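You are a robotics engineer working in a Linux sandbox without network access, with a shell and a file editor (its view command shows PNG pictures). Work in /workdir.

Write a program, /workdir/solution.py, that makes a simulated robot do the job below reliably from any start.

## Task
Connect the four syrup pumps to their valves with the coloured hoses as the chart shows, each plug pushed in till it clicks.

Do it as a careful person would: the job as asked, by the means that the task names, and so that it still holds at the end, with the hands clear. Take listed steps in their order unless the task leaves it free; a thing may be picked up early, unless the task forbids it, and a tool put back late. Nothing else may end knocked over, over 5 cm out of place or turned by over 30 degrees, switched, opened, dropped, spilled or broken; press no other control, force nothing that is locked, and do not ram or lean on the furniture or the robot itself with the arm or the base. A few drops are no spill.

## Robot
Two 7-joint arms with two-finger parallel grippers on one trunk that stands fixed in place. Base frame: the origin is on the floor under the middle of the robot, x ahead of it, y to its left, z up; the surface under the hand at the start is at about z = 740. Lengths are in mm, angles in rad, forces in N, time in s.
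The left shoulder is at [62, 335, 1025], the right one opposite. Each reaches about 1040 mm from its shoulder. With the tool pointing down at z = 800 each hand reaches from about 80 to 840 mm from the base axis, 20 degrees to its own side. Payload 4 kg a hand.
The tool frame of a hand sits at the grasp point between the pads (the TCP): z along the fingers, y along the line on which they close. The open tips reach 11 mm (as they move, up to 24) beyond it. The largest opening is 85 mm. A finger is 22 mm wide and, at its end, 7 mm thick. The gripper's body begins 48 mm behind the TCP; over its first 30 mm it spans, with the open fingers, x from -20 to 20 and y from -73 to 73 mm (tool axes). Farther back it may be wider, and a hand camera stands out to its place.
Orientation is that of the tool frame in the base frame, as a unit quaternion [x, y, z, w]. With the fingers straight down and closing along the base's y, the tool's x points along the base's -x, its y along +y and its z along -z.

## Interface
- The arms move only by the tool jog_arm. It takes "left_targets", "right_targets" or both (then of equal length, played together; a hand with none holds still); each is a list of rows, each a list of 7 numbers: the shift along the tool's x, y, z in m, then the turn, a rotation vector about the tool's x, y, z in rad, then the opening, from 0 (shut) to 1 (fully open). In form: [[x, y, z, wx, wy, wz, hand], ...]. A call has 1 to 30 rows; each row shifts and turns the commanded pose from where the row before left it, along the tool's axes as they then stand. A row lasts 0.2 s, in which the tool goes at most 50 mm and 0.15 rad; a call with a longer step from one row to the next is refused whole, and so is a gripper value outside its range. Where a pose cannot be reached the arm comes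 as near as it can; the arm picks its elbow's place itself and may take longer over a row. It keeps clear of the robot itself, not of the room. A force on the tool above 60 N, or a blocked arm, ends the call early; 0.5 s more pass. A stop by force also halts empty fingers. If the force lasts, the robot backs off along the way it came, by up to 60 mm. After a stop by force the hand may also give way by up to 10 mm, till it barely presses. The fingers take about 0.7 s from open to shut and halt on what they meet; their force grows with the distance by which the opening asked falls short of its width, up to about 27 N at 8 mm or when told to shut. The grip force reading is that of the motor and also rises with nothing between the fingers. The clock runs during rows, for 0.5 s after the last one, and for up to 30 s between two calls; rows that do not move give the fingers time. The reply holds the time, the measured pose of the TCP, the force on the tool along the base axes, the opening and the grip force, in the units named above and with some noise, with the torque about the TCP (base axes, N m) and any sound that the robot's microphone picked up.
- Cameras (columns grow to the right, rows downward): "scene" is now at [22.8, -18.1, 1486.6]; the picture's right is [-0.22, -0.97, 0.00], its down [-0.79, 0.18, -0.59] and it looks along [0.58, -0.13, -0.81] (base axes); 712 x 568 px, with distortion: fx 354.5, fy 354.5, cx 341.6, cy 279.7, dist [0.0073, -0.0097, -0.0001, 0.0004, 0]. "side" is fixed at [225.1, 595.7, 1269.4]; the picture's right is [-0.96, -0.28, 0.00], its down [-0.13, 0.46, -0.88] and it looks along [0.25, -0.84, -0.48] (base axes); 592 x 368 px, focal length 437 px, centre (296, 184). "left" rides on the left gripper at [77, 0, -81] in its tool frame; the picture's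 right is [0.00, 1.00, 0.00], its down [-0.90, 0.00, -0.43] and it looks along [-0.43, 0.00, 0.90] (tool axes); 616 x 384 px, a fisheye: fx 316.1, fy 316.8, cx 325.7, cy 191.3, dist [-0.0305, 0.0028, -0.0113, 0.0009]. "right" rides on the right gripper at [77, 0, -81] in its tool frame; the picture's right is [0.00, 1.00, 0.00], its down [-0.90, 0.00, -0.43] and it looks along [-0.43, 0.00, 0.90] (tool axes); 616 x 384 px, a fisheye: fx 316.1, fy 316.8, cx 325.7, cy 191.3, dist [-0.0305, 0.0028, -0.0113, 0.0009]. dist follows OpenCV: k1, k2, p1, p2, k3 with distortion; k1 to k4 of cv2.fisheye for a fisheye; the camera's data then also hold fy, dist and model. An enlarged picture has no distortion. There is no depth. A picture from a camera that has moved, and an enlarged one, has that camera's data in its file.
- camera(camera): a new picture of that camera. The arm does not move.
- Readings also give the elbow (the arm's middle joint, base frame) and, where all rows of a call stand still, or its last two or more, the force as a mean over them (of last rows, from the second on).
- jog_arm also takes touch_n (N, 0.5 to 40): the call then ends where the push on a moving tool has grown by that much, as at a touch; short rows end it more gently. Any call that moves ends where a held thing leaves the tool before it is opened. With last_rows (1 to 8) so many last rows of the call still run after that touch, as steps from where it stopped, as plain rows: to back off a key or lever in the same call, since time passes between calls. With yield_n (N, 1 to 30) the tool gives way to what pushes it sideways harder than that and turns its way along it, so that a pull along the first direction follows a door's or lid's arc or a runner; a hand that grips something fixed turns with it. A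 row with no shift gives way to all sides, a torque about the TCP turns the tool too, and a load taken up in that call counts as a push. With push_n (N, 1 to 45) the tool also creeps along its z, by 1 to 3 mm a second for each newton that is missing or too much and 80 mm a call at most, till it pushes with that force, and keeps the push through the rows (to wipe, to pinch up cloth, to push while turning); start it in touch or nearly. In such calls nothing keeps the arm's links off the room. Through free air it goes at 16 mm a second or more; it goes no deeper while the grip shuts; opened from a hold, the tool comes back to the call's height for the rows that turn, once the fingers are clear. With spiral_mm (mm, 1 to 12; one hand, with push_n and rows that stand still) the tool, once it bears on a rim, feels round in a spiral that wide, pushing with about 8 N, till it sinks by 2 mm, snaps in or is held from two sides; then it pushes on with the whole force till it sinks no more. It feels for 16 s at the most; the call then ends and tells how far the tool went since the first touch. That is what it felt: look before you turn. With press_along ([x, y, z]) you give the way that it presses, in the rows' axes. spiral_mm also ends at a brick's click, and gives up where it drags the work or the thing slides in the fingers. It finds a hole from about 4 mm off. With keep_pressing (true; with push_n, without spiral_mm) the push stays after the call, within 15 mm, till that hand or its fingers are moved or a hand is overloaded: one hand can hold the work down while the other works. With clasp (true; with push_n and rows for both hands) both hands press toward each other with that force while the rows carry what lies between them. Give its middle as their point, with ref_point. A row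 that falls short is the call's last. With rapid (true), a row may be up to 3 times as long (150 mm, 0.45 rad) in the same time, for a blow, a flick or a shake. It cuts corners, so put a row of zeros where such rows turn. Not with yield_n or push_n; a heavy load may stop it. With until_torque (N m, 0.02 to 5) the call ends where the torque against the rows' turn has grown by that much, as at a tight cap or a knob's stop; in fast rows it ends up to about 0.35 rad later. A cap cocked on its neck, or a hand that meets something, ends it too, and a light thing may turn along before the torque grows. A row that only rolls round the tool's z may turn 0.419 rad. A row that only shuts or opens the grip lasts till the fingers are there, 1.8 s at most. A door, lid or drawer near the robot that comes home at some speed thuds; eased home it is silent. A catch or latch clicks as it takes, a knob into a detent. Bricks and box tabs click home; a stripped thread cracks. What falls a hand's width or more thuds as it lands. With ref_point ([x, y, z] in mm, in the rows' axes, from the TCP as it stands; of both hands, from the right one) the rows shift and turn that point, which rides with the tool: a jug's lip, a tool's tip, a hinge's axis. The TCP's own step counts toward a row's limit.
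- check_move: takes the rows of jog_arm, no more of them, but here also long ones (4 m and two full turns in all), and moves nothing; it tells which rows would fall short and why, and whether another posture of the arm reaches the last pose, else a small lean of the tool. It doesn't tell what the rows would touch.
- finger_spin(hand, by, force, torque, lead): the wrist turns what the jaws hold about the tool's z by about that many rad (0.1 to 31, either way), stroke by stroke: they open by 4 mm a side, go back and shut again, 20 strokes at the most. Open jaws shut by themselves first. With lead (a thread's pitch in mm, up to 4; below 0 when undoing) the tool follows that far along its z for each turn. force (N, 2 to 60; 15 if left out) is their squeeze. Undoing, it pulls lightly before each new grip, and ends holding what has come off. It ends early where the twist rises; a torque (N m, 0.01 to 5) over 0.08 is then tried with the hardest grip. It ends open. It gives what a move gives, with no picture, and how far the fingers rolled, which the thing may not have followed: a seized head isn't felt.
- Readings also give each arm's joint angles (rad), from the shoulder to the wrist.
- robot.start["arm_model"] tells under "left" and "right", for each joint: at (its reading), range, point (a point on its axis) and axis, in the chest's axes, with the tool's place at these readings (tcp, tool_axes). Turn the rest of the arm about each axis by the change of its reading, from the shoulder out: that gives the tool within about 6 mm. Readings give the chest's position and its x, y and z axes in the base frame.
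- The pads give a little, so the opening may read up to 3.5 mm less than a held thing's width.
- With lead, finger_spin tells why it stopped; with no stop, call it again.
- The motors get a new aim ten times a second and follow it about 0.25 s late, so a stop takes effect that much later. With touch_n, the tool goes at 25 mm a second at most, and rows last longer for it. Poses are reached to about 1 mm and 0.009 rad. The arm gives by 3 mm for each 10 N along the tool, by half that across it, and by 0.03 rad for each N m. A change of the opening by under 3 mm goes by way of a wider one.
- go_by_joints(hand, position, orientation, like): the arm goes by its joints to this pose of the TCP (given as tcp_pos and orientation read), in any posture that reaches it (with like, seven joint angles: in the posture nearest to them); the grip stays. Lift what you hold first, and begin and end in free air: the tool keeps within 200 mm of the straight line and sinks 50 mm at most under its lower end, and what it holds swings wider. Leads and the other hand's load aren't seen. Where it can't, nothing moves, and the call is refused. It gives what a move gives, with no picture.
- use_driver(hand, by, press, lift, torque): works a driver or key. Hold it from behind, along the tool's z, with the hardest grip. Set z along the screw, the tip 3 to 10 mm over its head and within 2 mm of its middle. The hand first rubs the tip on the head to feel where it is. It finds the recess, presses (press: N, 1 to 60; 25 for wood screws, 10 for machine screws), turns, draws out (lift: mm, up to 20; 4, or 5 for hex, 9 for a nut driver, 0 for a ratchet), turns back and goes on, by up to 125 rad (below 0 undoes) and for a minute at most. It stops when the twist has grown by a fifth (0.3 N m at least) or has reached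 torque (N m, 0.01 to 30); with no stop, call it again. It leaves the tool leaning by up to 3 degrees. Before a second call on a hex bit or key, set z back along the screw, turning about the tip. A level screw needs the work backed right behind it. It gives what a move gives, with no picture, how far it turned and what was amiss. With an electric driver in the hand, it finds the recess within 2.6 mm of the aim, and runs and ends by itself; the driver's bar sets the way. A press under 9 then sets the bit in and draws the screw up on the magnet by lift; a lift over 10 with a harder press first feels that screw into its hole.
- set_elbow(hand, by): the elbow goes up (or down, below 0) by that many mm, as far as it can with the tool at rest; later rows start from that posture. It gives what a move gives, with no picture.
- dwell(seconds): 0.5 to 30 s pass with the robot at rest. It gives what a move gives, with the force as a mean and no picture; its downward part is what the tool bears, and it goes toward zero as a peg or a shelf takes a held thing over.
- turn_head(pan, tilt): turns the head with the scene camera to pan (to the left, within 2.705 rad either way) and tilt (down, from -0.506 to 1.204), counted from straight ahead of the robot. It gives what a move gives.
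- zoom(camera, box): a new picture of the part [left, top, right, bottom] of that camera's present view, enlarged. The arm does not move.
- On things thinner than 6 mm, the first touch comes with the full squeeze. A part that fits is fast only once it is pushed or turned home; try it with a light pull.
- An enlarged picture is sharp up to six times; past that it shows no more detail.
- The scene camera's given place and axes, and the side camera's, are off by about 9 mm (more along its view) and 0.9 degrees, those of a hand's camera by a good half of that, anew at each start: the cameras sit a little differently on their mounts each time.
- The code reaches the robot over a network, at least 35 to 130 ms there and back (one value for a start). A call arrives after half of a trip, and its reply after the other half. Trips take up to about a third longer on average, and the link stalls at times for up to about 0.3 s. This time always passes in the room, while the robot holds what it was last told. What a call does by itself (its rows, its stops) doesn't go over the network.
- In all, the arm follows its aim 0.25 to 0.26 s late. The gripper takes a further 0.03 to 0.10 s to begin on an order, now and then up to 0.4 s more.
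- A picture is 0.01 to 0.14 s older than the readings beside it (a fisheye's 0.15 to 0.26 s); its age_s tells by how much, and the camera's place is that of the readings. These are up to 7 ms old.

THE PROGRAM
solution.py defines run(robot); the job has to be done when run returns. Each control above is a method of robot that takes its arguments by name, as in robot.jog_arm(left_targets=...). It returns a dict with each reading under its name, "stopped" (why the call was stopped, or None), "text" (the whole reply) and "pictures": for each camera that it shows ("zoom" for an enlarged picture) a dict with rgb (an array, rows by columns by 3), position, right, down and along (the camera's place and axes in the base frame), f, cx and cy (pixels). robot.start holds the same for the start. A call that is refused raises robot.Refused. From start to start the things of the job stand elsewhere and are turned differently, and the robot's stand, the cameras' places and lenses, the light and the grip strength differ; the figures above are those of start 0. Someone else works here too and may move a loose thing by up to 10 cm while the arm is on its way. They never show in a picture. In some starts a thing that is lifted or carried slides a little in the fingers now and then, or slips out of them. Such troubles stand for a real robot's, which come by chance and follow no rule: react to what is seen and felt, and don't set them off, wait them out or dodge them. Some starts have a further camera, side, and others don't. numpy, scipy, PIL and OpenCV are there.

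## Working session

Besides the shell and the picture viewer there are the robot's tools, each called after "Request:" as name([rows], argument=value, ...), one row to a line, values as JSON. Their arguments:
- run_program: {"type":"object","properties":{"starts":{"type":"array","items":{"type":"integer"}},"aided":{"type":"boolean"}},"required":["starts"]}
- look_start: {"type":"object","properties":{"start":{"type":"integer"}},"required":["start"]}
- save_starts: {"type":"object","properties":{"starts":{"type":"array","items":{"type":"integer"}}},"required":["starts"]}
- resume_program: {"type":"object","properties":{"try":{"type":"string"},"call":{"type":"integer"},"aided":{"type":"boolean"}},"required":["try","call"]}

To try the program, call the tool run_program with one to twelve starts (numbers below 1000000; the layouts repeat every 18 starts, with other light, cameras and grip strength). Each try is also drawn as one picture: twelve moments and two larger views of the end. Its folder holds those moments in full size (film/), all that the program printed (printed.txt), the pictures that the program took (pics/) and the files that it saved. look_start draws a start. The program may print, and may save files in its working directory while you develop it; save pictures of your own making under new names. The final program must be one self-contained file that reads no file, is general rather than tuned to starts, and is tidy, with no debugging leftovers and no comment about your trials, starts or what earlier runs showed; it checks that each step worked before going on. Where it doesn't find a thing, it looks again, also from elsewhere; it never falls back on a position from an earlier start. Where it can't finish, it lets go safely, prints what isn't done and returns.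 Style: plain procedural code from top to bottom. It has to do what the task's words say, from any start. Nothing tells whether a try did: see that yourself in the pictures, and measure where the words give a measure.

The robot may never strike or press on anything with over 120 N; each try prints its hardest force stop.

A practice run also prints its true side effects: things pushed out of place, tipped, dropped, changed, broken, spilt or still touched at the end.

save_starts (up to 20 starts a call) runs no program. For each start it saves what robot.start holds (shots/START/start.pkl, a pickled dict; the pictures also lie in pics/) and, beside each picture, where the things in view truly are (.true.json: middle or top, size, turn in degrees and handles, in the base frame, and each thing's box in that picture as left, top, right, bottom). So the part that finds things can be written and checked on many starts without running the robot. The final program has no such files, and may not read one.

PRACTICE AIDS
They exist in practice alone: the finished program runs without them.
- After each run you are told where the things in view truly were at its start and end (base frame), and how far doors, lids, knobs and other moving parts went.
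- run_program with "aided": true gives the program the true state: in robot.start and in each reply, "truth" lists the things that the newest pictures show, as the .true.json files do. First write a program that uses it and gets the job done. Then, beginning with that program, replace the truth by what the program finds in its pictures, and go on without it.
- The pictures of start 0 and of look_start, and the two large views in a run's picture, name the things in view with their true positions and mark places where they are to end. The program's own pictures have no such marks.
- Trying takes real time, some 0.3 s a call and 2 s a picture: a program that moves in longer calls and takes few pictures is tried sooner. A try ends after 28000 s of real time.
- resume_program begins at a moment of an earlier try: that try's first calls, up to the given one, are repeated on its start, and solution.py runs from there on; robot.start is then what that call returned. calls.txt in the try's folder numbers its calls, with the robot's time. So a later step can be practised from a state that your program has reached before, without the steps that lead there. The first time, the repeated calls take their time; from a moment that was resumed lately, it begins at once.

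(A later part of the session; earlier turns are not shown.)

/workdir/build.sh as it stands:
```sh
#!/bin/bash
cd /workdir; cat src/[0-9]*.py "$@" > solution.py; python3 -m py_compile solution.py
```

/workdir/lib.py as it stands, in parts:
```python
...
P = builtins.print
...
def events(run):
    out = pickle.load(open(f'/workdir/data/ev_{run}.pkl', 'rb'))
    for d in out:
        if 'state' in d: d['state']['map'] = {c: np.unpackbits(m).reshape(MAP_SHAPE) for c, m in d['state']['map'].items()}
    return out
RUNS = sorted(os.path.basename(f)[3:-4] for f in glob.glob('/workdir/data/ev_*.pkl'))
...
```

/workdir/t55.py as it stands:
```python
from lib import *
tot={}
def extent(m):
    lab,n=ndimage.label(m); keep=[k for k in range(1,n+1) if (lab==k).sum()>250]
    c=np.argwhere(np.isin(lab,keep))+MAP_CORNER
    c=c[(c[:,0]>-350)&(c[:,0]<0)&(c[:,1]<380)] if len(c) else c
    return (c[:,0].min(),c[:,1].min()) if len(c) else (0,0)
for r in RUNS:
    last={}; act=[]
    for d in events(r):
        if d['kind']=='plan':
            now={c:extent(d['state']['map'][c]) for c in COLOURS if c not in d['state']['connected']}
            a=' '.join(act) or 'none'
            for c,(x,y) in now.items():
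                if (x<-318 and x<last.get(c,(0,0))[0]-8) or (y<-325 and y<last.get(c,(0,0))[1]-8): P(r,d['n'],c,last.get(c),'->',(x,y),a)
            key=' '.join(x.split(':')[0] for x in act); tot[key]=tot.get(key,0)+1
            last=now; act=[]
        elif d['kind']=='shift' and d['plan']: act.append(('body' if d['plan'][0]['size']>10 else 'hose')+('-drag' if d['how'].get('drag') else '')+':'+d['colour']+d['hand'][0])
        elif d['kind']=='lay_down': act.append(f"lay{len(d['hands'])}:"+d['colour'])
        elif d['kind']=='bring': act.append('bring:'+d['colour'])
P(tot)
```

Request:
run_program(starts=[428,446,464,429,419,423])

```text
start 428: the program ran to its end; ended at 530 s after 313 calls; force stops 0; side effects: none; picture: runs/022_start428/film.png
truly, at the start (base frame, mm): brown hose middle [353.0, -75.0, 745.0]; brown plug middle [343.0, 184.0, 749.0], turned 2.0 degrees; brown plug middle [363.0, -333.0, 749.0], turned -178.0 degrees; yellow hose middle [534.0, -234.0, 745.0]; yellow plug middle [542.0, 25.0, 749.0], turned -2.0 degrees; yellow plug middle [527.0, -493.0, 749.0], turned 178.0 degrees; green hose middle [432.0, -82.0, 745.0]; green plug middle [464.0, 175.0, 749.0], turned -7.0 degrees; green plug middle [400.0, -339.0, 749.0], turned 173.0 degrees; red hose middle [433.0, -150.0, 747.0]; red plug middle [429.0, 108.0, 749.0], turned -1.0 degrees; red plug middle [416.0, -410.0, 749.0], turned 178.0 degrees; scrap tray middle [550.0, 300.0, 754.0], turned -90.0 degrees; hose chart middle [823.0, -170.0, 873.0], turned -87.0 degrees
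truly, at the end (base frame, mm): brown hose middle [466.0, -119.0, 776.0]; brown plug middle [584.0, 45.0, 785.0], turned -89.0 degrees; brown plug middle [584.0, -260.0, 785.0], turned -90.0 degrees; yellow hose middle [483.0, -197.0, 767.0]; yellow plug middle [584.0, -10.0, 785.0], turned -88.0 degrees; yellow plug middle [584.0, -369.0, 785.0], turned -92.0 degrees; green hose middle [480.0, -251.0, 776.0]; green plug middle [584.0, -65.0, 785.0], turned -88.0 degrees; green plug middle [584.0, -424.0, 785.0], turned -92.0 degrees; red hose middle [452.0, -231.0, 764.0]; red plug middle [584.0, -120.0, 785.0], turned -91.0 degrees; red plug middle [584.0, -315.0, 785.0], turned -89.0 degrees; thumb nut middle [480.0, 436.0, 832.0], turned -90.0 degrees; clamp plate middle [480.0, 500.0, 820.0], turned -90.0 degrees; scrap tray middle [550.0, 300.0, 754.0], turned -90.0 degrees; leaflet middle [764.0, 500.0, 873.0], turned -90.0 degrees
All four hoses are connected.

start 446: the program ran to its end; ended at 505 s after 295 calls; force stops 0; side effects: none; picture: runs/022_start446/film.png
truly, at the start (base frame, mm): brown hose middle [353.0, -75.0, 745.0]; brown plug middle [343.0, 184.0, 749.0], turned 2.0 degrees; brown plug middle [363.0, -333.0, 749.0], turned -178.0 degrees; yellow hose middle [534.0, -234.0, 745.0]; yellow plug middle [542.0, 25.0, 749.0], turned -2.0 degrees; yellow plug middle [527.0, -493.0, 749.0], turned 178.0 degrees; green hose middle [432.0, -82.0, 745.0]; green plug middle [464.0, 175.0, 749.0], turned -7.0 degrees; green plug middle [400.0, -339.0, 749.0], turned 173.0 degrees; red hose middle [433.0, -150.0, 747.0]; red plug middle [429.0, 108.0, 749.0], turned -1.0 degrees; red plug middle [416.0, -410.0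, 749.0], turned 178.0 degrees
truly, at the end (base frame, mm): brown hose middle [466.0, -119.0, 772.0]; brown plug middle [584.0, 45.0, 785.0], turned -89.0 degrees; brown plug middle [584.0, -260.0, 785.0], turned -91.0 degrees; yellow hose middle [483.0, -197.0, 768.0]; yellow plug middle [584.0, -10.0, 785.0], turned -88.0 degrees; yellow plug middle [584.0, -369.0, 785.0], turned -92.0 degrees; green hose middle [480.0, -251.0, 779.0]; green plug middle [584.0, -65.0, 785.0], turned -88.0 degrees; green plug middle [584.0, -424.0, 785.0], turned -91.0 degrees; red hose middle [452.0, -231.0, 765.0]; red plug middle [584.0, -120.0, 785.0], turned -91.0 degrees; red plug middle [584.0, -315.0, 785.0], turned -89.0 degrees; thumb nut middle [480.0, 436.0, 832.0], turned -90.0 degrees; clamp plate middle [480.0, 500.0, 820.0], turned -90.0 degrees; scrap tray middle [550.0, 300.0, 754.0], turned -90.0 degrees; leaflet middle [764.0, 500.0, 873.0], turned -90.0 degrees
All four hoses are connected.

start 464: the program ran to its end; ended at 504 s after 297 calls; force stops 0; side effects: none; picture: runs/022_start464/film.png
truly, at the start (base frame, mm): brown hose middle [353.0, -75.0, 745.0]; brown plug middle [343.0, 184.0, 749.0], turned 2.0 degrees; brown plug middle [363.0, -333.0, 749.0], turned -178.0 degrees; yellow hose middle [534.0, -234.0, 745.0]; yellow plug middle [542.0, 25.0, 749.0], turned -2.0 degrees; yellow plug middle [527.0, -493.0, 749.0], turned 178.0 degrees; green hose middle [432.0, -82.0, 745.0]; green plug middle [464.0, 175.0, 749.0], turned -7.0 degrees; green plug middle [400.0, -339.0, 749.0], turned 173.0 degrees; red hose middle [433.0, -151.0, 747.0]; red plug middle [429.0, 107.0, 749.0], turned -2.0 degrees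; red plug middle [416.0, -410.0, 749.0], turned 178.0 degrees
truly, at the end (base frame, mm): brown hose middle [467.0, -120.0, 771.0]; brown plug middle [584.0, 45.0, 785.0], turned -89.0 degrees; brown plug middle [584.0, -260.0, 785.0], turned -91.0 degrees; yellow hose middle [482.0, -197.0, 767.0]; yellow plug middle [584.0, -11.0, 785.0], turned -88.0 degrees; yellow plug middle [584.0, -369.0, 785.0], turned -92.0 degrees; green hose middle [480.0, -251.0, 778.0]; green plug middle [584.0, -66.0, 785.0], turned -88.0 degrees; green plug middle [584.0, -425.0, 785.0], turned -91.0 degrees; red hose middle [452.0, -231.0, 765.0]; red plug middle [584.0, -120.0, 785.0], turned -91.0 degrees; red plug middle [584.0, -315.0, 785.0], turned -89.0 degrees; thumb nut middle [480.0, 436.0, 832.0], turned -90.0 degrees; clamp plate middle [480.0, 500.0, 820.0], turned -90.0 degrees; scrap tray middle [550.0, 300.0, 754.0], turned -90.0 degrees; leaflet middle [764.0, 500.0, 873.0], turned -90.0 degrees
All four hoses are connected.

start 429: the program ran to its end; ended at 684 s after 412 calls; force stops 0; side effects: none; picture: runs/022_start429/film.png
truly, at the start (base frame, mm): brown hose middle [405.0, 45.0, 745.0]; brown plug middle [438.0, 302.0, 749.0], turned -7.0 degrees; brown plug middle [372.0, -211.0, 749.0], turned 173.0 degrees; yellow hose middle [515.0, 46.0, 745.0]; yellow plug middle [556.0, 302.0, 749.0], turned -10.0 degrees; yellow plug middle [476.0, -210.0, 749.0], turned 171.0 degrees; green hose middle [326.0, -37.0, 745.0]; green plug middle [366.0, 219.0, 749.0], turned -9.0 degrees; green plug middle [286.0, -293.0, 749.0], turned 171.0 degrees; red hose middle [548.0, -45.0, 745.0]; red plug middle [576.0, 213.0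, 749.0], turned -5.0 degrees; red plug middle [518.0, -302.0, 749.0], turned 174.0 degrees
truly, at the end (base frame, mm): brown hose middle [467.0, 31.0, 770.0]; brown plug middle [584.0, 195.0, 785.0], turned -89.0 degrees; brown plug middle [584.0, -110.0, 785.0], turned -91.0 degrees; yellow hose middle [483.0, -48.0, 766.0]; yellow plug middle [584.0, 139.0, 785.0], turned -88.0 degrees; yellow plug middle [584.0, -220.0, 785.0], turned -92.0 degrees; green hose middle [480.0, -101.0, 778.0]; green plug middle [584.0, 84.0, 785.0], turned -88.0 degrees; green plug middle [584.0, -274.0, 785.0], turned -92.0 degrees; red hose middle [453.0, -84.0, 764.0]; red plug middle [584.0, 30.0, 785.0], turned -90.0 degrees; red plug middle [584.0, -165.0, 785.0], turned -90.0 degrees; thumb nut middle [480.0, 586.0, 832.0], turned -90.0 degrees; scrap tray middle [550.0, 450.0, 754.0], turned -90.0 degrees; clamp plate middle [480.0, 650.0, 820.0], turned -90.0 degrees
All four hoses are connected.

start 419: the program ran to its end; ended at 437 s after 275 calls; force stops 0; side effects: none; picture: runs/022_start419/film.png
truly, at the start (base frame, mm): brown hose middle [442.0, -18.0, 745.0]; brown plug middle [410.0, 238.0, 749.0], turned 4.0 degrees; brown plug middle [446.0, -279.0, 749.0], turned -176.0 degrees; yellow hose middle [584.0, 7.0, 748.0]; yellow plug middle [522.0, 260.0, 749.0], turned 10.0 degrees; yellow plug middle [660.0, -240.0, 750.0], turned -163.0 degrees; green hose middle [429.0, -140.0, 745.0]; green plug middle [428.0, 122.0, 749.0], turned 4.0 degrees; green plug middle [466.0, -395.0, 749.0], turned -175.0 degrees; red hose middle [596.0, -123.0, 745.0]; red plug middle [679.0, 123.0, 749.0], turned -19.0 degrees; red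 plug middle [517.0, -369.0, 749.0], turned 163.0 degrees
truly, at the end (base frame, mm): brown hose middle [566.0, -20.0, 775.0]; brown plug middle [684.0, 145.0, 785.0], turned -90.0 degrees; brown plug middle [684.0, -160.0, 785.0], turned -90.0 degrees; yellow hose middle [583.0, -98.0, 765.0]; yellow plug middle [684.0, 89.0, 785.0], turned -88.0 degrees; yellow plug middle [684.0, -269.0, 785.0], turned -92.0 degrees; green hose middle [579.0, -152.0, 776.0]; green plug middle [684.0, 34.0, 785.0], turned -88.0 degrees; green plug middle [684.0, -324.0, 785.0], turned -92.0 degrees; red hose middle [553.0, -134.0, 763.0]; red plug middle [684.0, -20.0, 785.0], turned -90.0 degrees; red plug middle [684.0, -215.0, 785.0], turned -90.0 degrees; thumb nut middle [580.0, 536.0, 832.0], turned -90.0 degrees; clamp plate middle [580.0, 600.0, 820.0], turned -90.0 degrees; scrap tray middle [650.0, 400.0, 754.0], turned -90.0 degrees
All four hoses are connected.

start 423: the program ran to its end; ended at 601 s after 337 calls; force stops 0; side effects: none; picture: runs/022_start423/film.png
truly, at the start (base frame, mm): brown hose middle [563.0, -41.0, 750.0]; brown plug middle [523.0, 215.0, 750.0], turned -171.0 degrees; brown plug middle [608.0, -297.0, 750.0], turned 11.0 degrees; yellow hose middle [457.0, -37.0, 745.0]; yellow plug middle [405.0, 217.0, 749.0], turned 11.0 degrees; yellow plug middle [509.0, -291.0, 749.0], turned -168.0 degrees; green hose middle [345.0, -193.0, 745.0]; green plug middle [346.0, 66.0, 749.0], turned 0.0 degrees; green plug middle [344.0, -452.0, 749.0], turned 180.0 degrees; red hose middle [554.0, -144.0, 745.0]; red plug middle [472.0, 98.0, 749.0], turned 24.0 degrees; red plug middle [594.0, -401.0, 749.0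], turned -177.0 degrees; scrap tray middle [600.0, 350.0, 754.0], turned -90.0 degrees; hose chart middle [865.0, -142.0, 873.0], turned -89.0 degrees
truly, at the end (base frame, mm): brown hose middle [519.0, -47.0, 766.0]; brown plug middle [634.0, 95.0, 785.0], turned 91.0 degrees; brown plug middle [634.0, -209.0, 785.0], turned 89.0 degrees; yellow hose middle [532.0, -147.0, 770.0]; yellow plug middle [634.0, 40.0, 785.0], turned -88.0 degrees; yellow plug middle [634.0, -319.0, 785.0], turned -92.0 degrees; green hose middle [529.0, -200.0, 780.0]; green plug middle [634.0, -15.0, 785.0], turned -88.0 degrees; green plug middle [634.0, -374.0, 785.0], turned -92.0 degrees; red hose middle [502.0, -184.0, 770.0]; red plug middle [634.0, -70.0, 785.0], turned -90.0 degrees; red plug middle [634.0, -265.0, 785.0], turned -90.0 degrees; thumb nut middle [530.0, 486.0, 832.0], turned -90.0 degrees; clamp plate middle [530.0, 550.0, 820.0], turned -90.0 degrees; scrap tray middle [600.0, 350.0, 754.0], turned -90.0 degrees
All four hoses are connected.
```

```bash
cd /workdir && for r in runs/022*; do echo $r; grep -h -e '^>>' -e 'HEARD' $r/log.txt | grep -v -e 'snap' -e 'has clicked' ; done; ls -d runs/022* | xargs -n1 basename | OMP_NUM_THREADS=1 xargs -P2 -n1 python3 harvest2.py; sed 's/^for r in RUNS:/for r in [q for q in RUNS if q>=sys.argv[1]]:/' t55.py > t55b.py; python3 t55b.py 022; python3 - <<'EOF'
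from lib import *
for r in RUNS:
    if r<'022': continue
    P(r,' '.join((('body' if d['plan'][0]['size']>10 else 'hose')+('-drag' if d['how'].get('drag') else '')+':'+d['colour']+d['hand'][0]+str(d['n']) if d['plan'] else 'noplan') if d['kind']=='shift' else d['kind']+':'+d['colour'] for d in events(r) if d['kind'] in('shift','bring','lay_down')))
EOF
```

```text
runs/022_start419
>> All four hoses are connected.
runs/022_start423
>> The yellow hose goes back on the table; a plug has slipped from the fingers.
>> All four hoses are connected.
runs/022_start428
>> All four hoses are connected.
runs/022_start429
     HEARD thud
>> The red hose goes back on the table; a plug has slipped from the fingers.
>> The red hose goes back on the table; a plug has slipped from the fingers.
     HEARD thud
>> The green hose goes back on the table; a plug has slipped from the fingers.
>> All four hoses are connected.
runs/022_start446
>> All four hoses are connected.
runs/022_start464
>> All four hoses are connected.
022_start419 34 brown None -> (np.float64(-285.0), np.float64(-414.0)) none
022_start419 67 brown (np.float64(-287.0), np.float64(-195.0)) -> (np.float64(-286.0), np.float64(-440.0)) hose:redl
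022_start419 230 brown (np.float64(-287.0), np.float64(-195.0)) -> (np.float64(-286.0), np.float64(-408.0)) bring:green
022_start423 34 brown None -> (np.float64(-160.0), np.float64(-411.0)) none
022_start423 34 green None -> (np.float64(-323.0), np.float64(-320.0)) none
022_start423 67 brown (np.float64(-124.0), np.float64(-164.0)) -> (np.float64(-184.0), np.float64(-371.0)) hose:brownr
022_start423 84 brown (np.float64(-184.0), np.float64(-371.0)) -> (np.float64(-161.0), np.float64(-413.0)) body-drag:brownl
022_start429 67 brown (np.float64(-226.0), np.float64(-176.0)) -> (np.float64(-240.0), np.float64(-440.0)) body-drag:redr
022_start429 135 brown (np.float64(-242.0), np.float64(-176.0)) -> (np.float64(-241.0), np.float64(-440.0)) bring:red lay1:red
022_start429 229 brown (np.float64(-242.0), np.float64(-176.0)) -> (np.float64(-240.0), np.float64(-440.0)) bring:red lay1:red
022_start464 34 brown None -> (np.float64(-261.0), np.float64(-389.0)) none
022_start464 51 brown (np.float64(-261.0), np.float64(-389.0)) -> (np.float64(-261.0), np.float64(-440.0)) body:yellowl
022_start464 114 brown (np.float64(-262.0), np.float64(-372.0)) -> (np.float64(-261.0), np.float64(-414.0)) bring:yellow
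022_start464 190 brown (np.float64(-262.0), np.float64(-148.0)) -> (np.float64(-276.0), np.float64(-371.0)) hose:greenr
022_start464 207 brown (np.float64(-276.0), np.float64(-371.0)) -> (np.float64(-277.0), np.float64(-388.0)) body-drag:greenl
{'': 6, 'body': 15, 'hose': 9, 'bring': 18, 'body-drag': 7, 'bring lay1': 4}
022_start419 body:yellowr36 hose:redl53 body:yellowr69 bring:yellow bring:red body:greenl172 bring:green bring:brown
022_start423 body:brownr36 hose:brownr53 body-drag:brownl69 body:brownr86 bring:brown bring:yellow lay_down:yellow body:redl185 bring:yellow bring:red bring:green
022_start428 body:yellowl36 bring:yellow bring:red hose:greenr141 hose:greenr157 body-drag:greenr173 body:greenl190 bring:green body-drag:brownl252 bring:brown
022_start429 hose:redl36 body-drag:redr52 body-drag:redr69 body:redl86 bring:red lay_down:red bring:yellow body:redl181 bring:red lay_down:red body-drag:redr231 bring:red bring:brown bring:green lay_down:green bring:green
022_start446 body:yellowl36 bring:yellow bring:red hose:greenr141 hose:greenr157 body:greenl173 body:greenr190 bring:brown bring:green
022_start464 body:yellowl36 body:yellowr53 bring:yellow bring:red hose:greenr160 hose:greenr176 body-drag:greenl192 bring:brown bring:green
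```

```bash
cd /workdir && ./build.sh && python3 -c "import solution" && md5sum solution.py && cp -r src src_023 && diff -r src_021 src
```

```text
3a84ad58c91eb1af54ed0eaefd72067c  solution.py
diff -r src_021/60_plan.py src/60_plan.py
194a195,207
> def stays_on_table(hose, along, start, goal):
>     """Whether these points of a hose keep off the table's near edges when the fingers carry it from start to goal.
> 
>     A move along the hose carries all of it; a move across carries less of it the farther it is from the fingers.
>     """
>     way = (goal - start)[:3]
>     lengthwise = way @ along * along
>     share = np.clip(1.3 - np.linalg.norm(hose - start[:3], axis=1) / 400, 0, 1)
>     after = hose + lengthwise + np.outer(share, way - lengthwise)
>     limit = np.minimum(bench_local(hose)[:, :2], np.min(LAYING_AREA, 1))
>     return bool((bench_local(after)[:, :2] > limit - 5).all())
> 
> 
200a214
>     hose = np.vstack([np.vstack([end, trace_hose(colour, end)]) for end in state["plugs"][colour].values()])[:, :3]
209a224
>                     and stays_on_table(hose, unit(plug[:3] - anchor), grasp["pose"], goal)
```

Request:
run_program(starts=[504,505,506,507,508,509,510,511,512])

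```text
start 504: the simulator could not run this start; take another

start 505: the simulator could not run this start; take another

start 506: the simulator could not run this start; take another

start 507: the simulator could not run this start; take another

start 508: the simulator could not run this start; take another

start 509: the simulator could not run this start; take another

start 510: the simulator could not run this start; take another

start 511: the simulator could not run this start; take another

start 512: the simulator could not run this start; take another
```

```bash
cd /workdir; ls -la runs | tail -14; ls -la runs/*start504* 2>/dev/null; df -h . /tmp; du -sh runs data pics shots; free -m; ps aux --sort=-%mem | head -8
```

```text
drwxr-xr-x   4 agent agent 4096 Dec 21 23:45 021_start406
drwxr-xr-x   4 agent agent 4096 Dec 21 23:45 021_start407
drwxr-xr-x   4 agent agent 4096 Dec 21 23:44 021_start408
drwxr-xr-x   4 agent agent 4096 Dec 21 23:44 021_start409
drwxr-xr-x   4 agent agent 4096 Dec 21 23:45 021_start410
drwxr-xr-x   4 agent agent 4096 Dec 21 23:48 021_start411
drwxr-xr-x   4 agent agent 4096 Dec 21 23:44 021_start412
drwxr-xr-x   4 agent agent 4096 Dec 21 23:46 021_start413
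drwxr-xr-x   4 agent agent 4096 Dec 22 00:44 022_start419
drwxr-xr-x   4 agent agent 4096 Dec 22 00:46 022_start423
drwxr-xr-x   4 agent agent 4096 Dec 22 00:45 022_start428
drwxr-xr-x   4 agent agent 4096 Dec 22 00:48 022_start429
drwxr-xr-x   4 agent agent 4096 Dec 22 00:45 022_start446
drwxr-xr-x   4 agent agent 4096 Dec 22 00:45 022_start464
Filesystem      Size  Used Avail Use% Mounted on
/dev/vda        252G  9.4G   72G  12% /
/dev/vda        252G  9.4G   72G  12% /
5.4G	runs
2.4G	data
4.0K	pics
266M	shots
               total        used        free      shared  buff/cache   available
Mem:            3987         353        3229          13         642        3634
Swap:              0           0           0
USER       PID %CPU %MEM    VSZ   RSS TTY      STAT START   TIME COMMAND
root         1  0.3  0.3  64332 12704 ?        S<Ll Dec21   1:33 /process_api --firecracker-init --addr 0.0.0.0:2024 --max-ws-buffer-size 32768 --block-local-connections --log-vsock-port 5002 --control-vsock-port 5001 --listen-vsock-port 2024 --tcp-readiness-only --auth-required
agent      609  0.0  0.1   6076  5120 ?        Ss   Dec21   0:00 bash /dev/fd/3
agent     8110  0.0  0.1   7112  4192 ?        R    00:51   0:00 ps aux --sort=-%mem
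agent     8100  0.0  0.0   6076  3328 ?        S    00:51   0:00 bash /dev/fd/3
agent     8111  0.0  0.0   7696  3288 ?        S    00:51   0:00 head -8
agent     8101  0.0  0.0   5816  2840 ?        S    00:51   0:00 bash /dev/fd/3
```

Request:
run_program(starts=[522,523])

```text
start 522: the program ran to its end; ended at 541 s after 327 calls; force stops 0; side effects: none; picture: runs/024_start522/film.png
truly, at the start (base frame, mm): brown hose middle [480.0, -94.0, 745.0]; brown plug middle [515.0, 163.0, 749.0], turned -8.0 degrees; brown plug middle [445.0, -350.0, 749.0], turned 172.0 degrees; yellow hose middle [550.0, -146.0, 745.0]; yellow plug middle [566.0, 113.0, 749.0], turned -3.0 degrees; yellow plug middle [535.0, -404.0, 749.0], turned 177.0 degrees; green hose middle [391.0, -211.0, 745.0]; green plug middle [385.0, 48.0, 749.0], turned 1.0 degrees; green plug middle [396.0, -470.0, 749.0], turned -179.0 degrees; red hose middle [508.0, -207.0, 745.0]; red plug middle [528.0, 51.0, 749.0], turned -5.0 degrees; red plug middle [488.0, -465.0, 749.0], turned 176.0 degrees; scrap tray middle [600.0, 300.0, 754.0], turned -90.0 degrees
truly, at the end (base frame, mm): brown hose middle [517.0, -118.0, 770.0]; brown plug middle [634.0, 45.0, 785.0], turned -89.0 degrees; brown plug middle [634.0, -260.0, 785.0], turned -91.0 degrees; yellow hose middle [533.0, -197.0, 766.0]; yellow plug middle [634.0, -10.0, 785.0], turned -88.0 degrees; yellow plug middle [634.0, -369.0, 785.0], turned -92.0 degrees; green hose middle [530.0, -251.0, 778.0]; green plug middle [634.0, -65.0, 785.0], turned -88.0 degrees; green plug middle [634.0, -424.0, 785.0], turned -91.0 degrees; red hose middle [504.0, -234.0, 764.0]; red plug middle [634.0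, -120.0, 785.0], turned -90.0 degrees; red plug middle [634.0, -315.0, 785.0], turned -90.0 degrees; thumb nut middle [530.0, 436.0, 832.0], turned -90.0 degrees; clamp plate middle [530.0, 500.0, 820.0], turned -90.0 degrees; scrap tray middle [600.0, 300.0, 754.0], turned -90.0 degrees
The yellow hose goes back on the table; a plug has slipped from the fingers.
The yellow hose has clicked in at both ends.
The red hose has clicked in at both ends.
The brown hose goes back on the table; a plug has slipped from the fingers.
The brown hose has clicked in at both ends.
The green hose has clicked in at both ends.
All four hoses are connected.

start 523: the program ran to its end; ended at 370 s after 245 calls; force stops 0; side effects: none; picture: runs/024_start523/film.png
truly, at the start (base frame, mm): brown hose middle [387.0, 5.0, 745.0]; brown plug middle [428.0, 261.0, 749.0], turned -9.0 degrees; brown plug middle [346.0, -251.0, 749.0], turned 171.0 degrees; yellow hose middle [525.0, -28.0, 745.0]; yellow plug middle [524.0, 231.0, 749.0], turned 0.0 degrees; yellow plug middle [526.0, -287.0, 749.0], turned -180.0 degrees; green hose middle [304.0, -64.0, 745.0]; green plug middle [290.0, 194.0, 749.0], turned 3.0 degrees; green plug middle [317.0, -323.0, 749.0], turned -177.0 degrees; red hose middle [492.0, -103.0, 745.0]; red plug middle [465.0, 155.0, 749.0], turned 6.0 degrees; red plug middle [519.0, -360.0, 749.0], turned -174.0 degrees; scrap tray middle [550.0, 400.0, 754.0], turned -90.0 degrees; thumb nut middle [480.0, 536.0, 832.0], turned -90.0 degrees; hose chart middle [823.0, -96.0, 873.0], turned -90.0 degrees
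truly, at the end (base frame, mm): brown hose middle [467.0, -18.0, 769.0]; brown plug middle [584.0, 145.0, 785.0], turned -89.0 degrees; brown plug middle [584.0, -159.0, 785.0], turned -91.0 degrees; yellow hose middle [483.0, -96.0, 766.0]; yellow plug middle [584.0, 90.0, 785.0], turned -88.0 degrees; yellow plug middle [584.0, -269.0, 785.0], turned -92.0 degrees; green hose middle [480.0, -151.0, 777.0]; green plug middle [584.0, 35.0, 785.0], turned -89.0 degrees; green plug middle [584.0, -324.0, 785.0], turned -92.0 degrees; red hose middle [453.0, -134.0, 764.0]; red plug middle [584.0, -20.0, 785.0], turned -90.0 degrees; red plug middle [584.0, -215.0, 785.0], turned -89.0 degrees; thumb nut middle [480.0, 536.0, 832.0], turned -90.0 degrees; scrap tray middle [550.0, 400.0, 754.0], turned -90.0 degrees; clamp plate middle [480.0, 600.0, 820.0], turned -90.0 degrees
The yellow hose has clicked in at both ends.
The red hose has clicked in at both ends.
The brown hose has clicked in at both ends.
The green hose has clicked in at both ends.
All four hoses are connected.
```

Request:
run_program(starts=[524,525,526,527,528,529,530,531])

```text
start 524: the program ran to its end; ended at 396 s after 252 calls; force stops 0; side effects: none; picture: runs/025_start524/film.png
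truly, at the start (base frame, mm): brown hose middle [337.0, 4.0, 745.0]; brown plug middle [385.0, 259.0, 749.0], turned -11.0 degrees; brown plug middle [288.0, -250.0, 749.0], turned 169.0 degrees; yellow hose middle [459.0, -31.0, 745.0]; yellow plug middle [489.0, 226.0, 749.0], turned -7.0 degrees; yellow plug middle [433.0, -288.0, 749.0], turned 176.0 degrees; green hose middle [355.0, -138.0, 747.0]; green plug middle [350.0, 121.0, 750.0], turned 2.0 degrees; green plug middle [355.0, -397.0, 749.0], turned -180.0 degrees; red hose middle [417.0, -113.0, 745.0]; red plug middle [413.0, 146.0, 749.0], turned 1.0 degrees; red plug middle [419.0, -372.0, 749.0], turned -179.0 degrees; hose chart middle [764.0, -133.0, 873.0], turned -91.0 degrees
truly, at the end (base frame, mm): brown hose middle [416.0, -18.0, 774.0]; brown plug middle [534.0, 145.0, 785.0], turned -89.0 degrees; brown plug middle [534.0, -160.0, 785.0], turned -90.0 degrees; yellow hose middle [433.0, -97.0, 765.0]; yellow plug middle [534.0, 90.0, 785.0], turned -88.0 degrees; yellow plug middle [534.0, -269.0, 785.0], turned -92.0 degrees; green hose middle [430.0, -151.0, 775.0]; green plug middle [534.0, 35.0, 785.0], turned -88.0 degrees; green plug middle [534.0, -324.0, 785.0], turned -92.0 degrees; red hose middle [404.0, -134.0, 763.0]; red plug middle [534.0, -20.0, 785.0], turned -90.0 degrees; red plug middle [534.0, -215.0, 785.0], turned -90.0 degrees; thumb nut middle [430.0, 536.0, 832.0], turned -90.0 degrees; scrap tray middle [500.0, 400.0, 754.0], turned -90.0 degrees; clamp plate middle [430.0, 600.0, 820.0], turned -90.0 degrees
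The yellow hose has clicked in at both ends.
The red hose has clicked in at both ends.
The green hose has clicked in at both ends.
The brown hose has clicked in at both ends.
All four hoses are connected.

start 525: the program ran to its end; ended at 416 s after 249 calls; force stops 0; side effects: none; picture: runs/025_start525/film.png
truly, at the start (base frame, mm): brown hose middle [577.0, -28.0, 757.0]; brown plug middle [529.0, 227.0, 750.0], turned -85.0 degrees; brown plug middle [668.0, -271.0, 749.0], turned 115.0 degrees; yellow hose middle [606.0, -92.0, 745.0]; yellow plug middle [620.0, 167.0, 749.0], turned -3.0 degrees; yellow plug middle [592.0, -350.0, 749.0], turned 177.0 degrees; green hose middle [428.0, -122.0, 745.0]; green plug middle [414.0, 137.0, 749.0], turned 3.0 degrees; green plug middle [441.0, -380.0, 749.0], turned -177.0 degrees; red hose middle [456.0, 9.0, 745.0]; red plug middle [395.0, 261.0, 749.0], turned 13.0 degrees; red plug middle [516.0, -243.0, 749.0], turned -167.0 degrees
truly, at the end (base frame, mm): brown hose middle [568.0, -18.0, 765.0]; brown plug middle [684.0, 145.0, 785.0], turned -89.0 degrees; brown plug middle [684.0, -159.0, 785.0], turned -91.0 degrees; yellow hose middle [583.0, -97.0, 766.0]; yellow plug middle [684.0, 90.0, 785.0], turned -88.0 degrees; yellow plug middle [684.0, -269.0, 785.0], turned -92.0 degrees; green hose middle [579.0, -150.0, 778.0]; green plug middle [684.0, 35.0, 785.0], turned -88.0 degrees; green plug middle [684.0, -324.0, 785.0], turned -92.0 degrees; red hose middle [553.0, -134.0, 766.0]; red plug middle [684.0, -20.0, 785.0], turned -90.0 degrees; red plug middle [684.0, -215.0, 785.0], turned -90.0 degrees; thumb nut middle [580.0, 536.0, 832.0], turned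 -90.0 degrees; clamp plate middle [580.0, 600.0, 820.0], turned -90.0 degrees; scrap tray middle [650.0, 400.0, 754.0], turned -90.0 degrees
The yellow hose has clicked in at both ends.
The brown hose has clicked in at both ends.
The red hose has clicked in at both ends.
The green hose has clicked in at both ends.
All four hoses are connected.

start 526: the program ran to its end; ended at 379 s after 235 calls; force stops 0; side effects: none; picture: runs/025_start526/film.png
truly, at the start (base frame, mm): brown hose middle [487.0, 88.0, 745.0]; brown plug middle [498.0, 347.0, 749.0], turned -2.0 degrees; brown plug middle [476.0, -171.0, 749.0], turned 178.0 degrees; yellow hose middle [640.0, 48.0, 745.0]; yellow plug middle [653.0, 307.0, 749.0], turned -3.0 degrees; yellow plug middle [626.0, -211.0, 749.0], turned 177.0 degrees; green hose middle [424.0, 76.0, 745.0]; green plug middle [437.0, 334.0, 749.0], turned -3.0 degrees; green plug middle [411.0, -183.0, 749.0], turned 177.0 degrees; red hose middle [560.0, 47.0, 745.0]; red plug middle [588.0, 305.0, 749.0], turned -6.0 degrees; red plug middle [532.0, -210.0, 749.0], turned 174.0 degrees; scrap tray middle [650.0, 500.0, 754.0], turned -90.0 degrees
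truly, at the end (base frame, mm): brown hose middle [567.0, 81.0, 770.0]; brown plug middle [684.0, 245.0, 785.0], turned -89.0 degrees; brown plug middle [684.0, -60.0, 785.0], turned -91.0 degrees; yellow hose middle [583.0, 3.0, 766.0]; yellow plug middle [684.0, 189.0, 785.0], turned -88.0 degrees; yellow plug middle [684.0, -170.0, 785.0], turned -92.0 degrees; green hose middle [580.0, -52.0, 778.0]; green plug middle [684.0, 134.0, 785.0], turned -88.0 degrees; green plug middle [684.0, -225.0, 785.0], turned -91.0 degrees; red hose middle [553.0, -34.0, 764.0]; red plug middle [684.0, 80.0, 785.0], turned -90.0 degrees; red plug middle [684.0, -115.0, 785.0], turned -89.0 degrees; thumb nut middle [580.0, 636.0, 832.0], turned -90.0 degrees; scrap tray middle [650.0, 500.0, 754.0], turned -90.0 degrees
The yellow hose has clicked in at both ends.
The red hose has clicked in at both ends.
The brown hose has clicked in at both ends.
The green hose has clicked in at both ends.
All four hoses are connected.

start 527: the program ran to its end; ended at 422 s after 277 calls; force stops 0; side effects: none; picture: runs/025_start527/film.png
truly, at the start (base frame, mm): brown hose middle [442.0, -17.0, 745.0]; brown plug middle [410.0, 238.0, 749.0], turned 4.0 degrees; brown plug middle [447.0, -279.0, 749.0], turned -176.0 degrees; yellow hose middle [584.0, 8.0, 748.0]; yellow plug middle [522.0, 261.0, 749.0], turned 10.0 degrees; yellow plug middle [660.0, -240.0, 750.0], turned -163.0 degrees; green hose middle [430.0, -140.0, 745.0]; green plug middle [428.0, 122.0, 749.0], turned 4.0 degrees; green plug middle [466.0, -395.0, 749.0], turned -175.0 degrees; red hose middle [596.0, -123.0, 745.0]; red plug middle [679.0, 123.0, 749.0], turned -19.0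 degrees; red plug middle [517.0, -369.0, 749.0], turned 164.0 degrees; scrap tray middle [650.0, 400.0, 754.0], turned -90.0 degrees
truly, at the end (base frame, mm): brown hose middle [566.0, -19.0, 776.0]; brown plug middle [684.0, 145.0, 785.0], turned -90.0 degrees; brown plug middle [684.0, -160.0, 785.0], turned -90.0 degrees; yellow hose middle [583.0, -97.0, 767.0]; yellow plug middle [684.0, 90.0, 785.0], turned -88.0 degrees; yellow plug middle [684.0, -269.0, 785.0], turned -92.0 degrees; green hose middle [579.0, -151.0, 777.0]; green plug middle [684.0, 35.0, 785.0], turned -88.0 degrees; green plug middle [684.0, -324.0, 785.0], turned -92.0 degrees; red hose middle [553.0, -134.0, 765.0]; red plug middle [684.0, -20.0, 785.0], turned -90.0 degrees; red plug middle [684.0, -215.0, 785.0], turned -90.0 degrees; thumb nut middle [580.0, 536.0, 832.0], turned -90.0 degrees; water valve middle [580.0, 568.0, 795.0], turned -90.0 degrees; clamp plate middle [580.0, 600.0, 820.0], turned -90.0 degrees; scrap tray middle [650.0, 400.0, 754.0], turned -90.0 degrees
The yellow hose has clicked in at both ends.
The red hose has clicked in at both ends.
The green hose has clicked in at both ends.
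The brown hose has clicked in at both ends.
All four hoses are connected.

start 528: the program ran to its end; ended at 381 s after 243 calls; force stops 0; side effects: none; picture: runs/025_start528/film.png
truly, at the start (base frame, mm): brown hose middle [534.0, -29.0, 745.0]; brown plug middle [502.0, 228.0, 749.0], turned 7.0 degrees; brown plug middle [566.0, -286.0, 749.0], turned -173.0 degrees; yellow hose middle [590.0, -52.0, 745.0]; yellow plug middle [545.0, 204.0, 749.0], turned 10.0 degrees; yellow plug middle [638.0, -306.0, 749.0], turned -168.0 degrees; green hose middle [431.0, -118.0, 745.0]; green plug middle [446.0, 141.0, 749.0], turned -3.0 degrees; green plug middle [417.0, -377.0, 749.0], turned 177.0 degrees; red hose middle [612.0, -117.0, 750.0]; red plug middle [623.0, 145.0, 749.0], turned 1.0 degrees; red plug middle [600.0, -375.0, 749.0], turned 180.0 degrees
truly, at the end (base frame, mm): brown hose middle [568.0, -69.0, 763.0]; brown plug middle [683.0, 95.0, 785.0], turned -88.0 degrees; brown plug middle [684.0, -210.0, 785.0], turned -91.0 degrees; yellow hose middle [585.0, -149.0, 781.0]; yellow plug middle [684.0, 40.0, 785.0], turned -88.0 degrees; yellow plug middle [684.0, -319.0, 785.0], turned -92.0 degrees; green hose middle [578.0, -196.0, 778.0]; green plug middle [684.0, -15.0, 785.0], turned -89.0 degrees; green plug middle [684.0, -374.0, 785.0], turned -92.0 degrees; red hose middle [553.0, -179.0, 765.0]; red plug middle [684.0, -70.0, 785.0], turned -90.0 degrees; red plug middle [684.0, -265.0, 785.0], turned -90.0 degrees; thumb nut middle [580.0, 486.0, 832.0], turned -90.0 degrees; clamp plate middle [580.0, 550.0, 820.0], turned -90.0 degrees; water valve middle [580.0, 518.0, 795.0], turned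 -90.0 degrees; clogged valve middle [580.0, 582.0, 795.0], turned -90.0 degrees
The brown hose has clicked in at both ends.
The red hose has clicked in at both ends.
The yellow hose has clicked in at both ends.
The green hose has clicked in at both ends.
All four hoses are connected.

start 529: the program ran to its end; ended at 398 s after 244 calls; force stops 0; side effects: none; picture: runs/025_start529/film.png
truly, at the start (base frame, mm): brown hose middle [367.0, -141.0, 745.0]; brown plug middle [368.0, 119.0, 749.0], turned 0.0 degrees; brown plug middle [364.0, -399.0, 749.0], turned 180.0 degrees; yellow hose middle [547.0, -209.0, 745.0]; yellow plug middle [556.0, 50.0, 749.0], turned -2.0 degrees; yellow plug middle [537.0, -468.0, 749.0], turned 178.0 degrees; green hose middle [308.0, -131.0, 745.0]; green plug middle [294.0, 128.0, 749.0], turned 3.0 degrees; green plug middle [322.0, -389.0, 749.0], turned -177.0 degrees; red hose middle [428.0, -233.0, 745.0]; red plug middle [481.0, 21.0, 749.0], turned -12.0 degrees; red plug middle [375.0, -486.0, 749.0], turned 168.0 degrees; scrap tray middle [550.0, 300.0, 754.0], turned -90.0 degrees; hose chart middle [818.0, -177.0, 873.0], turned -89.0 degrees
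truly, at the end (base frame, mm): brown hose middle [467.0, -119.0, 770.0]; brown plug middle [584.0, 45.0, 785.0], turned -89.0 degrees; brown plug middle [584.0, -260.0, 785.0], turned -91.0 degrees; yellow hose middle [483.0, -197.0, 766.0]; yellow plug middle [584.0, -10.0, 785.0], turned -88.0 degrees; yellow plug middle [584.0, -369.0, 785.0], turned -92.0 degrees; green hose middle [480.0, -251.0, 778.0]; green plug middle [584.0, -65.0, 785.0], turned -88.0 degrees; green plug middle [584.0, -424.0, 785.0], turned -92.0 degrees; red hose middle [453.0, -234.0, 764.0]; red plug middle [584.0, -120.0, 785.0], turned -90.0 degrees; red plug middle [584.0, -315.0, 785.0], turned -90.0 degrees; thumb nut middle [480.0, 436.0, 832.0], turned -90.0 degrees; clamp plate middle [480.0, 500.0, 820.0], turned -90.0 degrees; scrap tray middle [550.0, 300.0, 754.0], turned -90.0 degrees; leaflet middle [764.0, 500.0, 873.0], turned -90.0 degrees
The yellow hose has clicked in at both ends.
The red hose has clicked in at both ends.
The brown hose has clicked in at both ends.
The green hose has clicked in at both ends.
All four hoses are connected.

start 530: the program ran to its end; ended at 340 s after 226 calls; force stops 0; side effects: none; picture: runs/025_start530/film.png
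truly, at the start (base frame, mm): brown hose middle [403.0, -147.0, 745.0]; brown plug middle [408.0, 112.0, 749.0], turned 0.0 degrees; brown plug middle [397.0, -406.0, 749.0], turned 179.0 degrees; yellow hose middle [454.0, -53.0, 748.0]; yellow plug middle [400.0, 201.0, 749.0], turned 12.0 degrees; yellow plug middle [519.0, -302.0, 750.0], turned -163.0 degrees; green hose middle [358.0, -34.0, 745.0]; green plug middle [382.0, 224.0, 749.0], turned -5.0 degrees; green plug middle [334.0, -291.0, 749.0], turned 175.0 degrees; red hose middle [471.0, -85.0, 746.0]; red plug middle [526.0, 168.0, 751.0], turned 166.0 degrees; red plug middle [436.0, -342.0, 751.0], turned -4.0 degrees
truly, at the end (base frame, mm): brown hose middle [466.0, -69.0, 771.0]; brown plug middle [584.0, 95.0, 785.0], turned -89.0 degrees; brown plug middle [584.0, -209.0, 785.0], turned -91.0 degrees; yellow hose middle [482.0, -147.0, 769.0]; yellow plug middle [584.0, 40.0, 785.0], turned -88.0 degrees; yellow plug middle [584.0, -319.0, 785.0], turned -92.0 degrees; green hose middle [480.0, -199.0, 780.0]; green plug middle [584.0, -15.0, 785.0], turned -89.0 degrees; green plug middle [584.0, -374.0, 785.0], turned -92.0 degrees; red hose middle [454.0, -151.0, 766.0]; red plug middle [584.0, -70.0, 785.0], turned 89.0 degrees; red plug middle [584.0, -265.0, 785.0], turned 90.0 degrees; thumb nut middle [480.0, 486.0, 832.0], turned -90.0 degrees; clamp plate middle [480.0, 550.0, 820.0], turned -90.0 degrees; scrap tray middle [550.0, 350.0, 754.0], turned -90.0 degrees
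The yellow hose has clicked in at both ends.
The red hose has clicked in at both ends.
The brown hose has clicked in at both ends.
The green hose has clicked in at both ends.
All four hoses are connected.

start 531: the program ran to its end; ended at 583 s after 342 calls; force stops 0; side effects: none; picture: runs/025_start531/film.png
truly, at the start (base frame, mm): brown hose middle [563.0, -41.0, 750.0]; brown plug middle [523.0, 215.0, 750.0], turned -171.0 degrees; brown plug middle [608.0, -297.0, 750.0], turned 11.0 degrees; yellow hose middle [457.0, -37.0, 745.0]; yellow plug middle [405.0, 217.0, 749.0], turned 11.0 degrees; yellow plug middle [509.0, -291.0, 749.0], turned -168.0 degrees; green hose middle [345.0, -193.0, 745.0]; green plug middle [346.0, 66.0, 749.0], turned 0.0 degrees; green plug middle [344.0, -452.0, 749.0], turned 180.0 degrees; red hose middle [554.0, -145.0, 745.0]; red plug middle [472.0, 98.0, 749.0], turned 24.0 degrees; red plug middle [594.0, -401.0, 749.0], turned -177.0 degrees; scrap tray middle [600.0, 350.0, 754.0], turned -90.0 degrees; thumb nut middle [530.0, 486.0, 832.0], turned -90.0 degrees
truly, at the end (base frame, mm): brown hose middle [519.0, -47.0, 765.0]; brown plug middle [634.0, 95.0, 785.0], turned 91.0 degrees; brown plug middle [634.0, -210.0, 785.0], turned 89.0 degrees; yellow hose middle [532.0, -148.0, 770.0]; yellow plug middle [634.0, 39.0, 785.0], turned -88.0 degrees; yellow plug middle [634.0, -319.0, 785.0], turned -92.0 degrees; green hose middle [529.0, -200.0, 780.0]; green plug middle [634.0, -15.0, 785.0], turned -88.0 degrees; green plug middle [634.0, -374.0, 785.0], turned -92.0 degrees; red hose middle [502.0, -184.0, 770.0]; red plug middle [634.0, -70.0, 785.0], turned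 -90.0 degrees; red plug middle [634.0, -265.0, 785.0], turned -90.0 degrees; thumb nut middle [530.0, 486.0, 832.0], turned -90.0 degrees; clamp plate middle [530.0, 550.0, 820.0], turned -90.0 degrees; scrap tray middle [600.0, 350.0, 754.0], turned -90.0 degrees
The brown hose goes back on the table; a plug has slipped from the fingers.
The brown hose has clicked in at both ends.
The yellow hose has clicked in at both ends.
The red hose has clicked in at both ends.
The green hose has clicked in at both ends.
All four hoses are connected.
```

```bash
cd /workdir && md5sum solution.py && cat src/[0-9]*.py | md5sum && ls runs | tail -4
```

```text
3a84ad58c91eb1af54ed0eaefd72067c  solution.py
3a84ad58c91eb1af54ed0eaefd72067c  -
025_start528
025_start529
025_start530
025_start531
```

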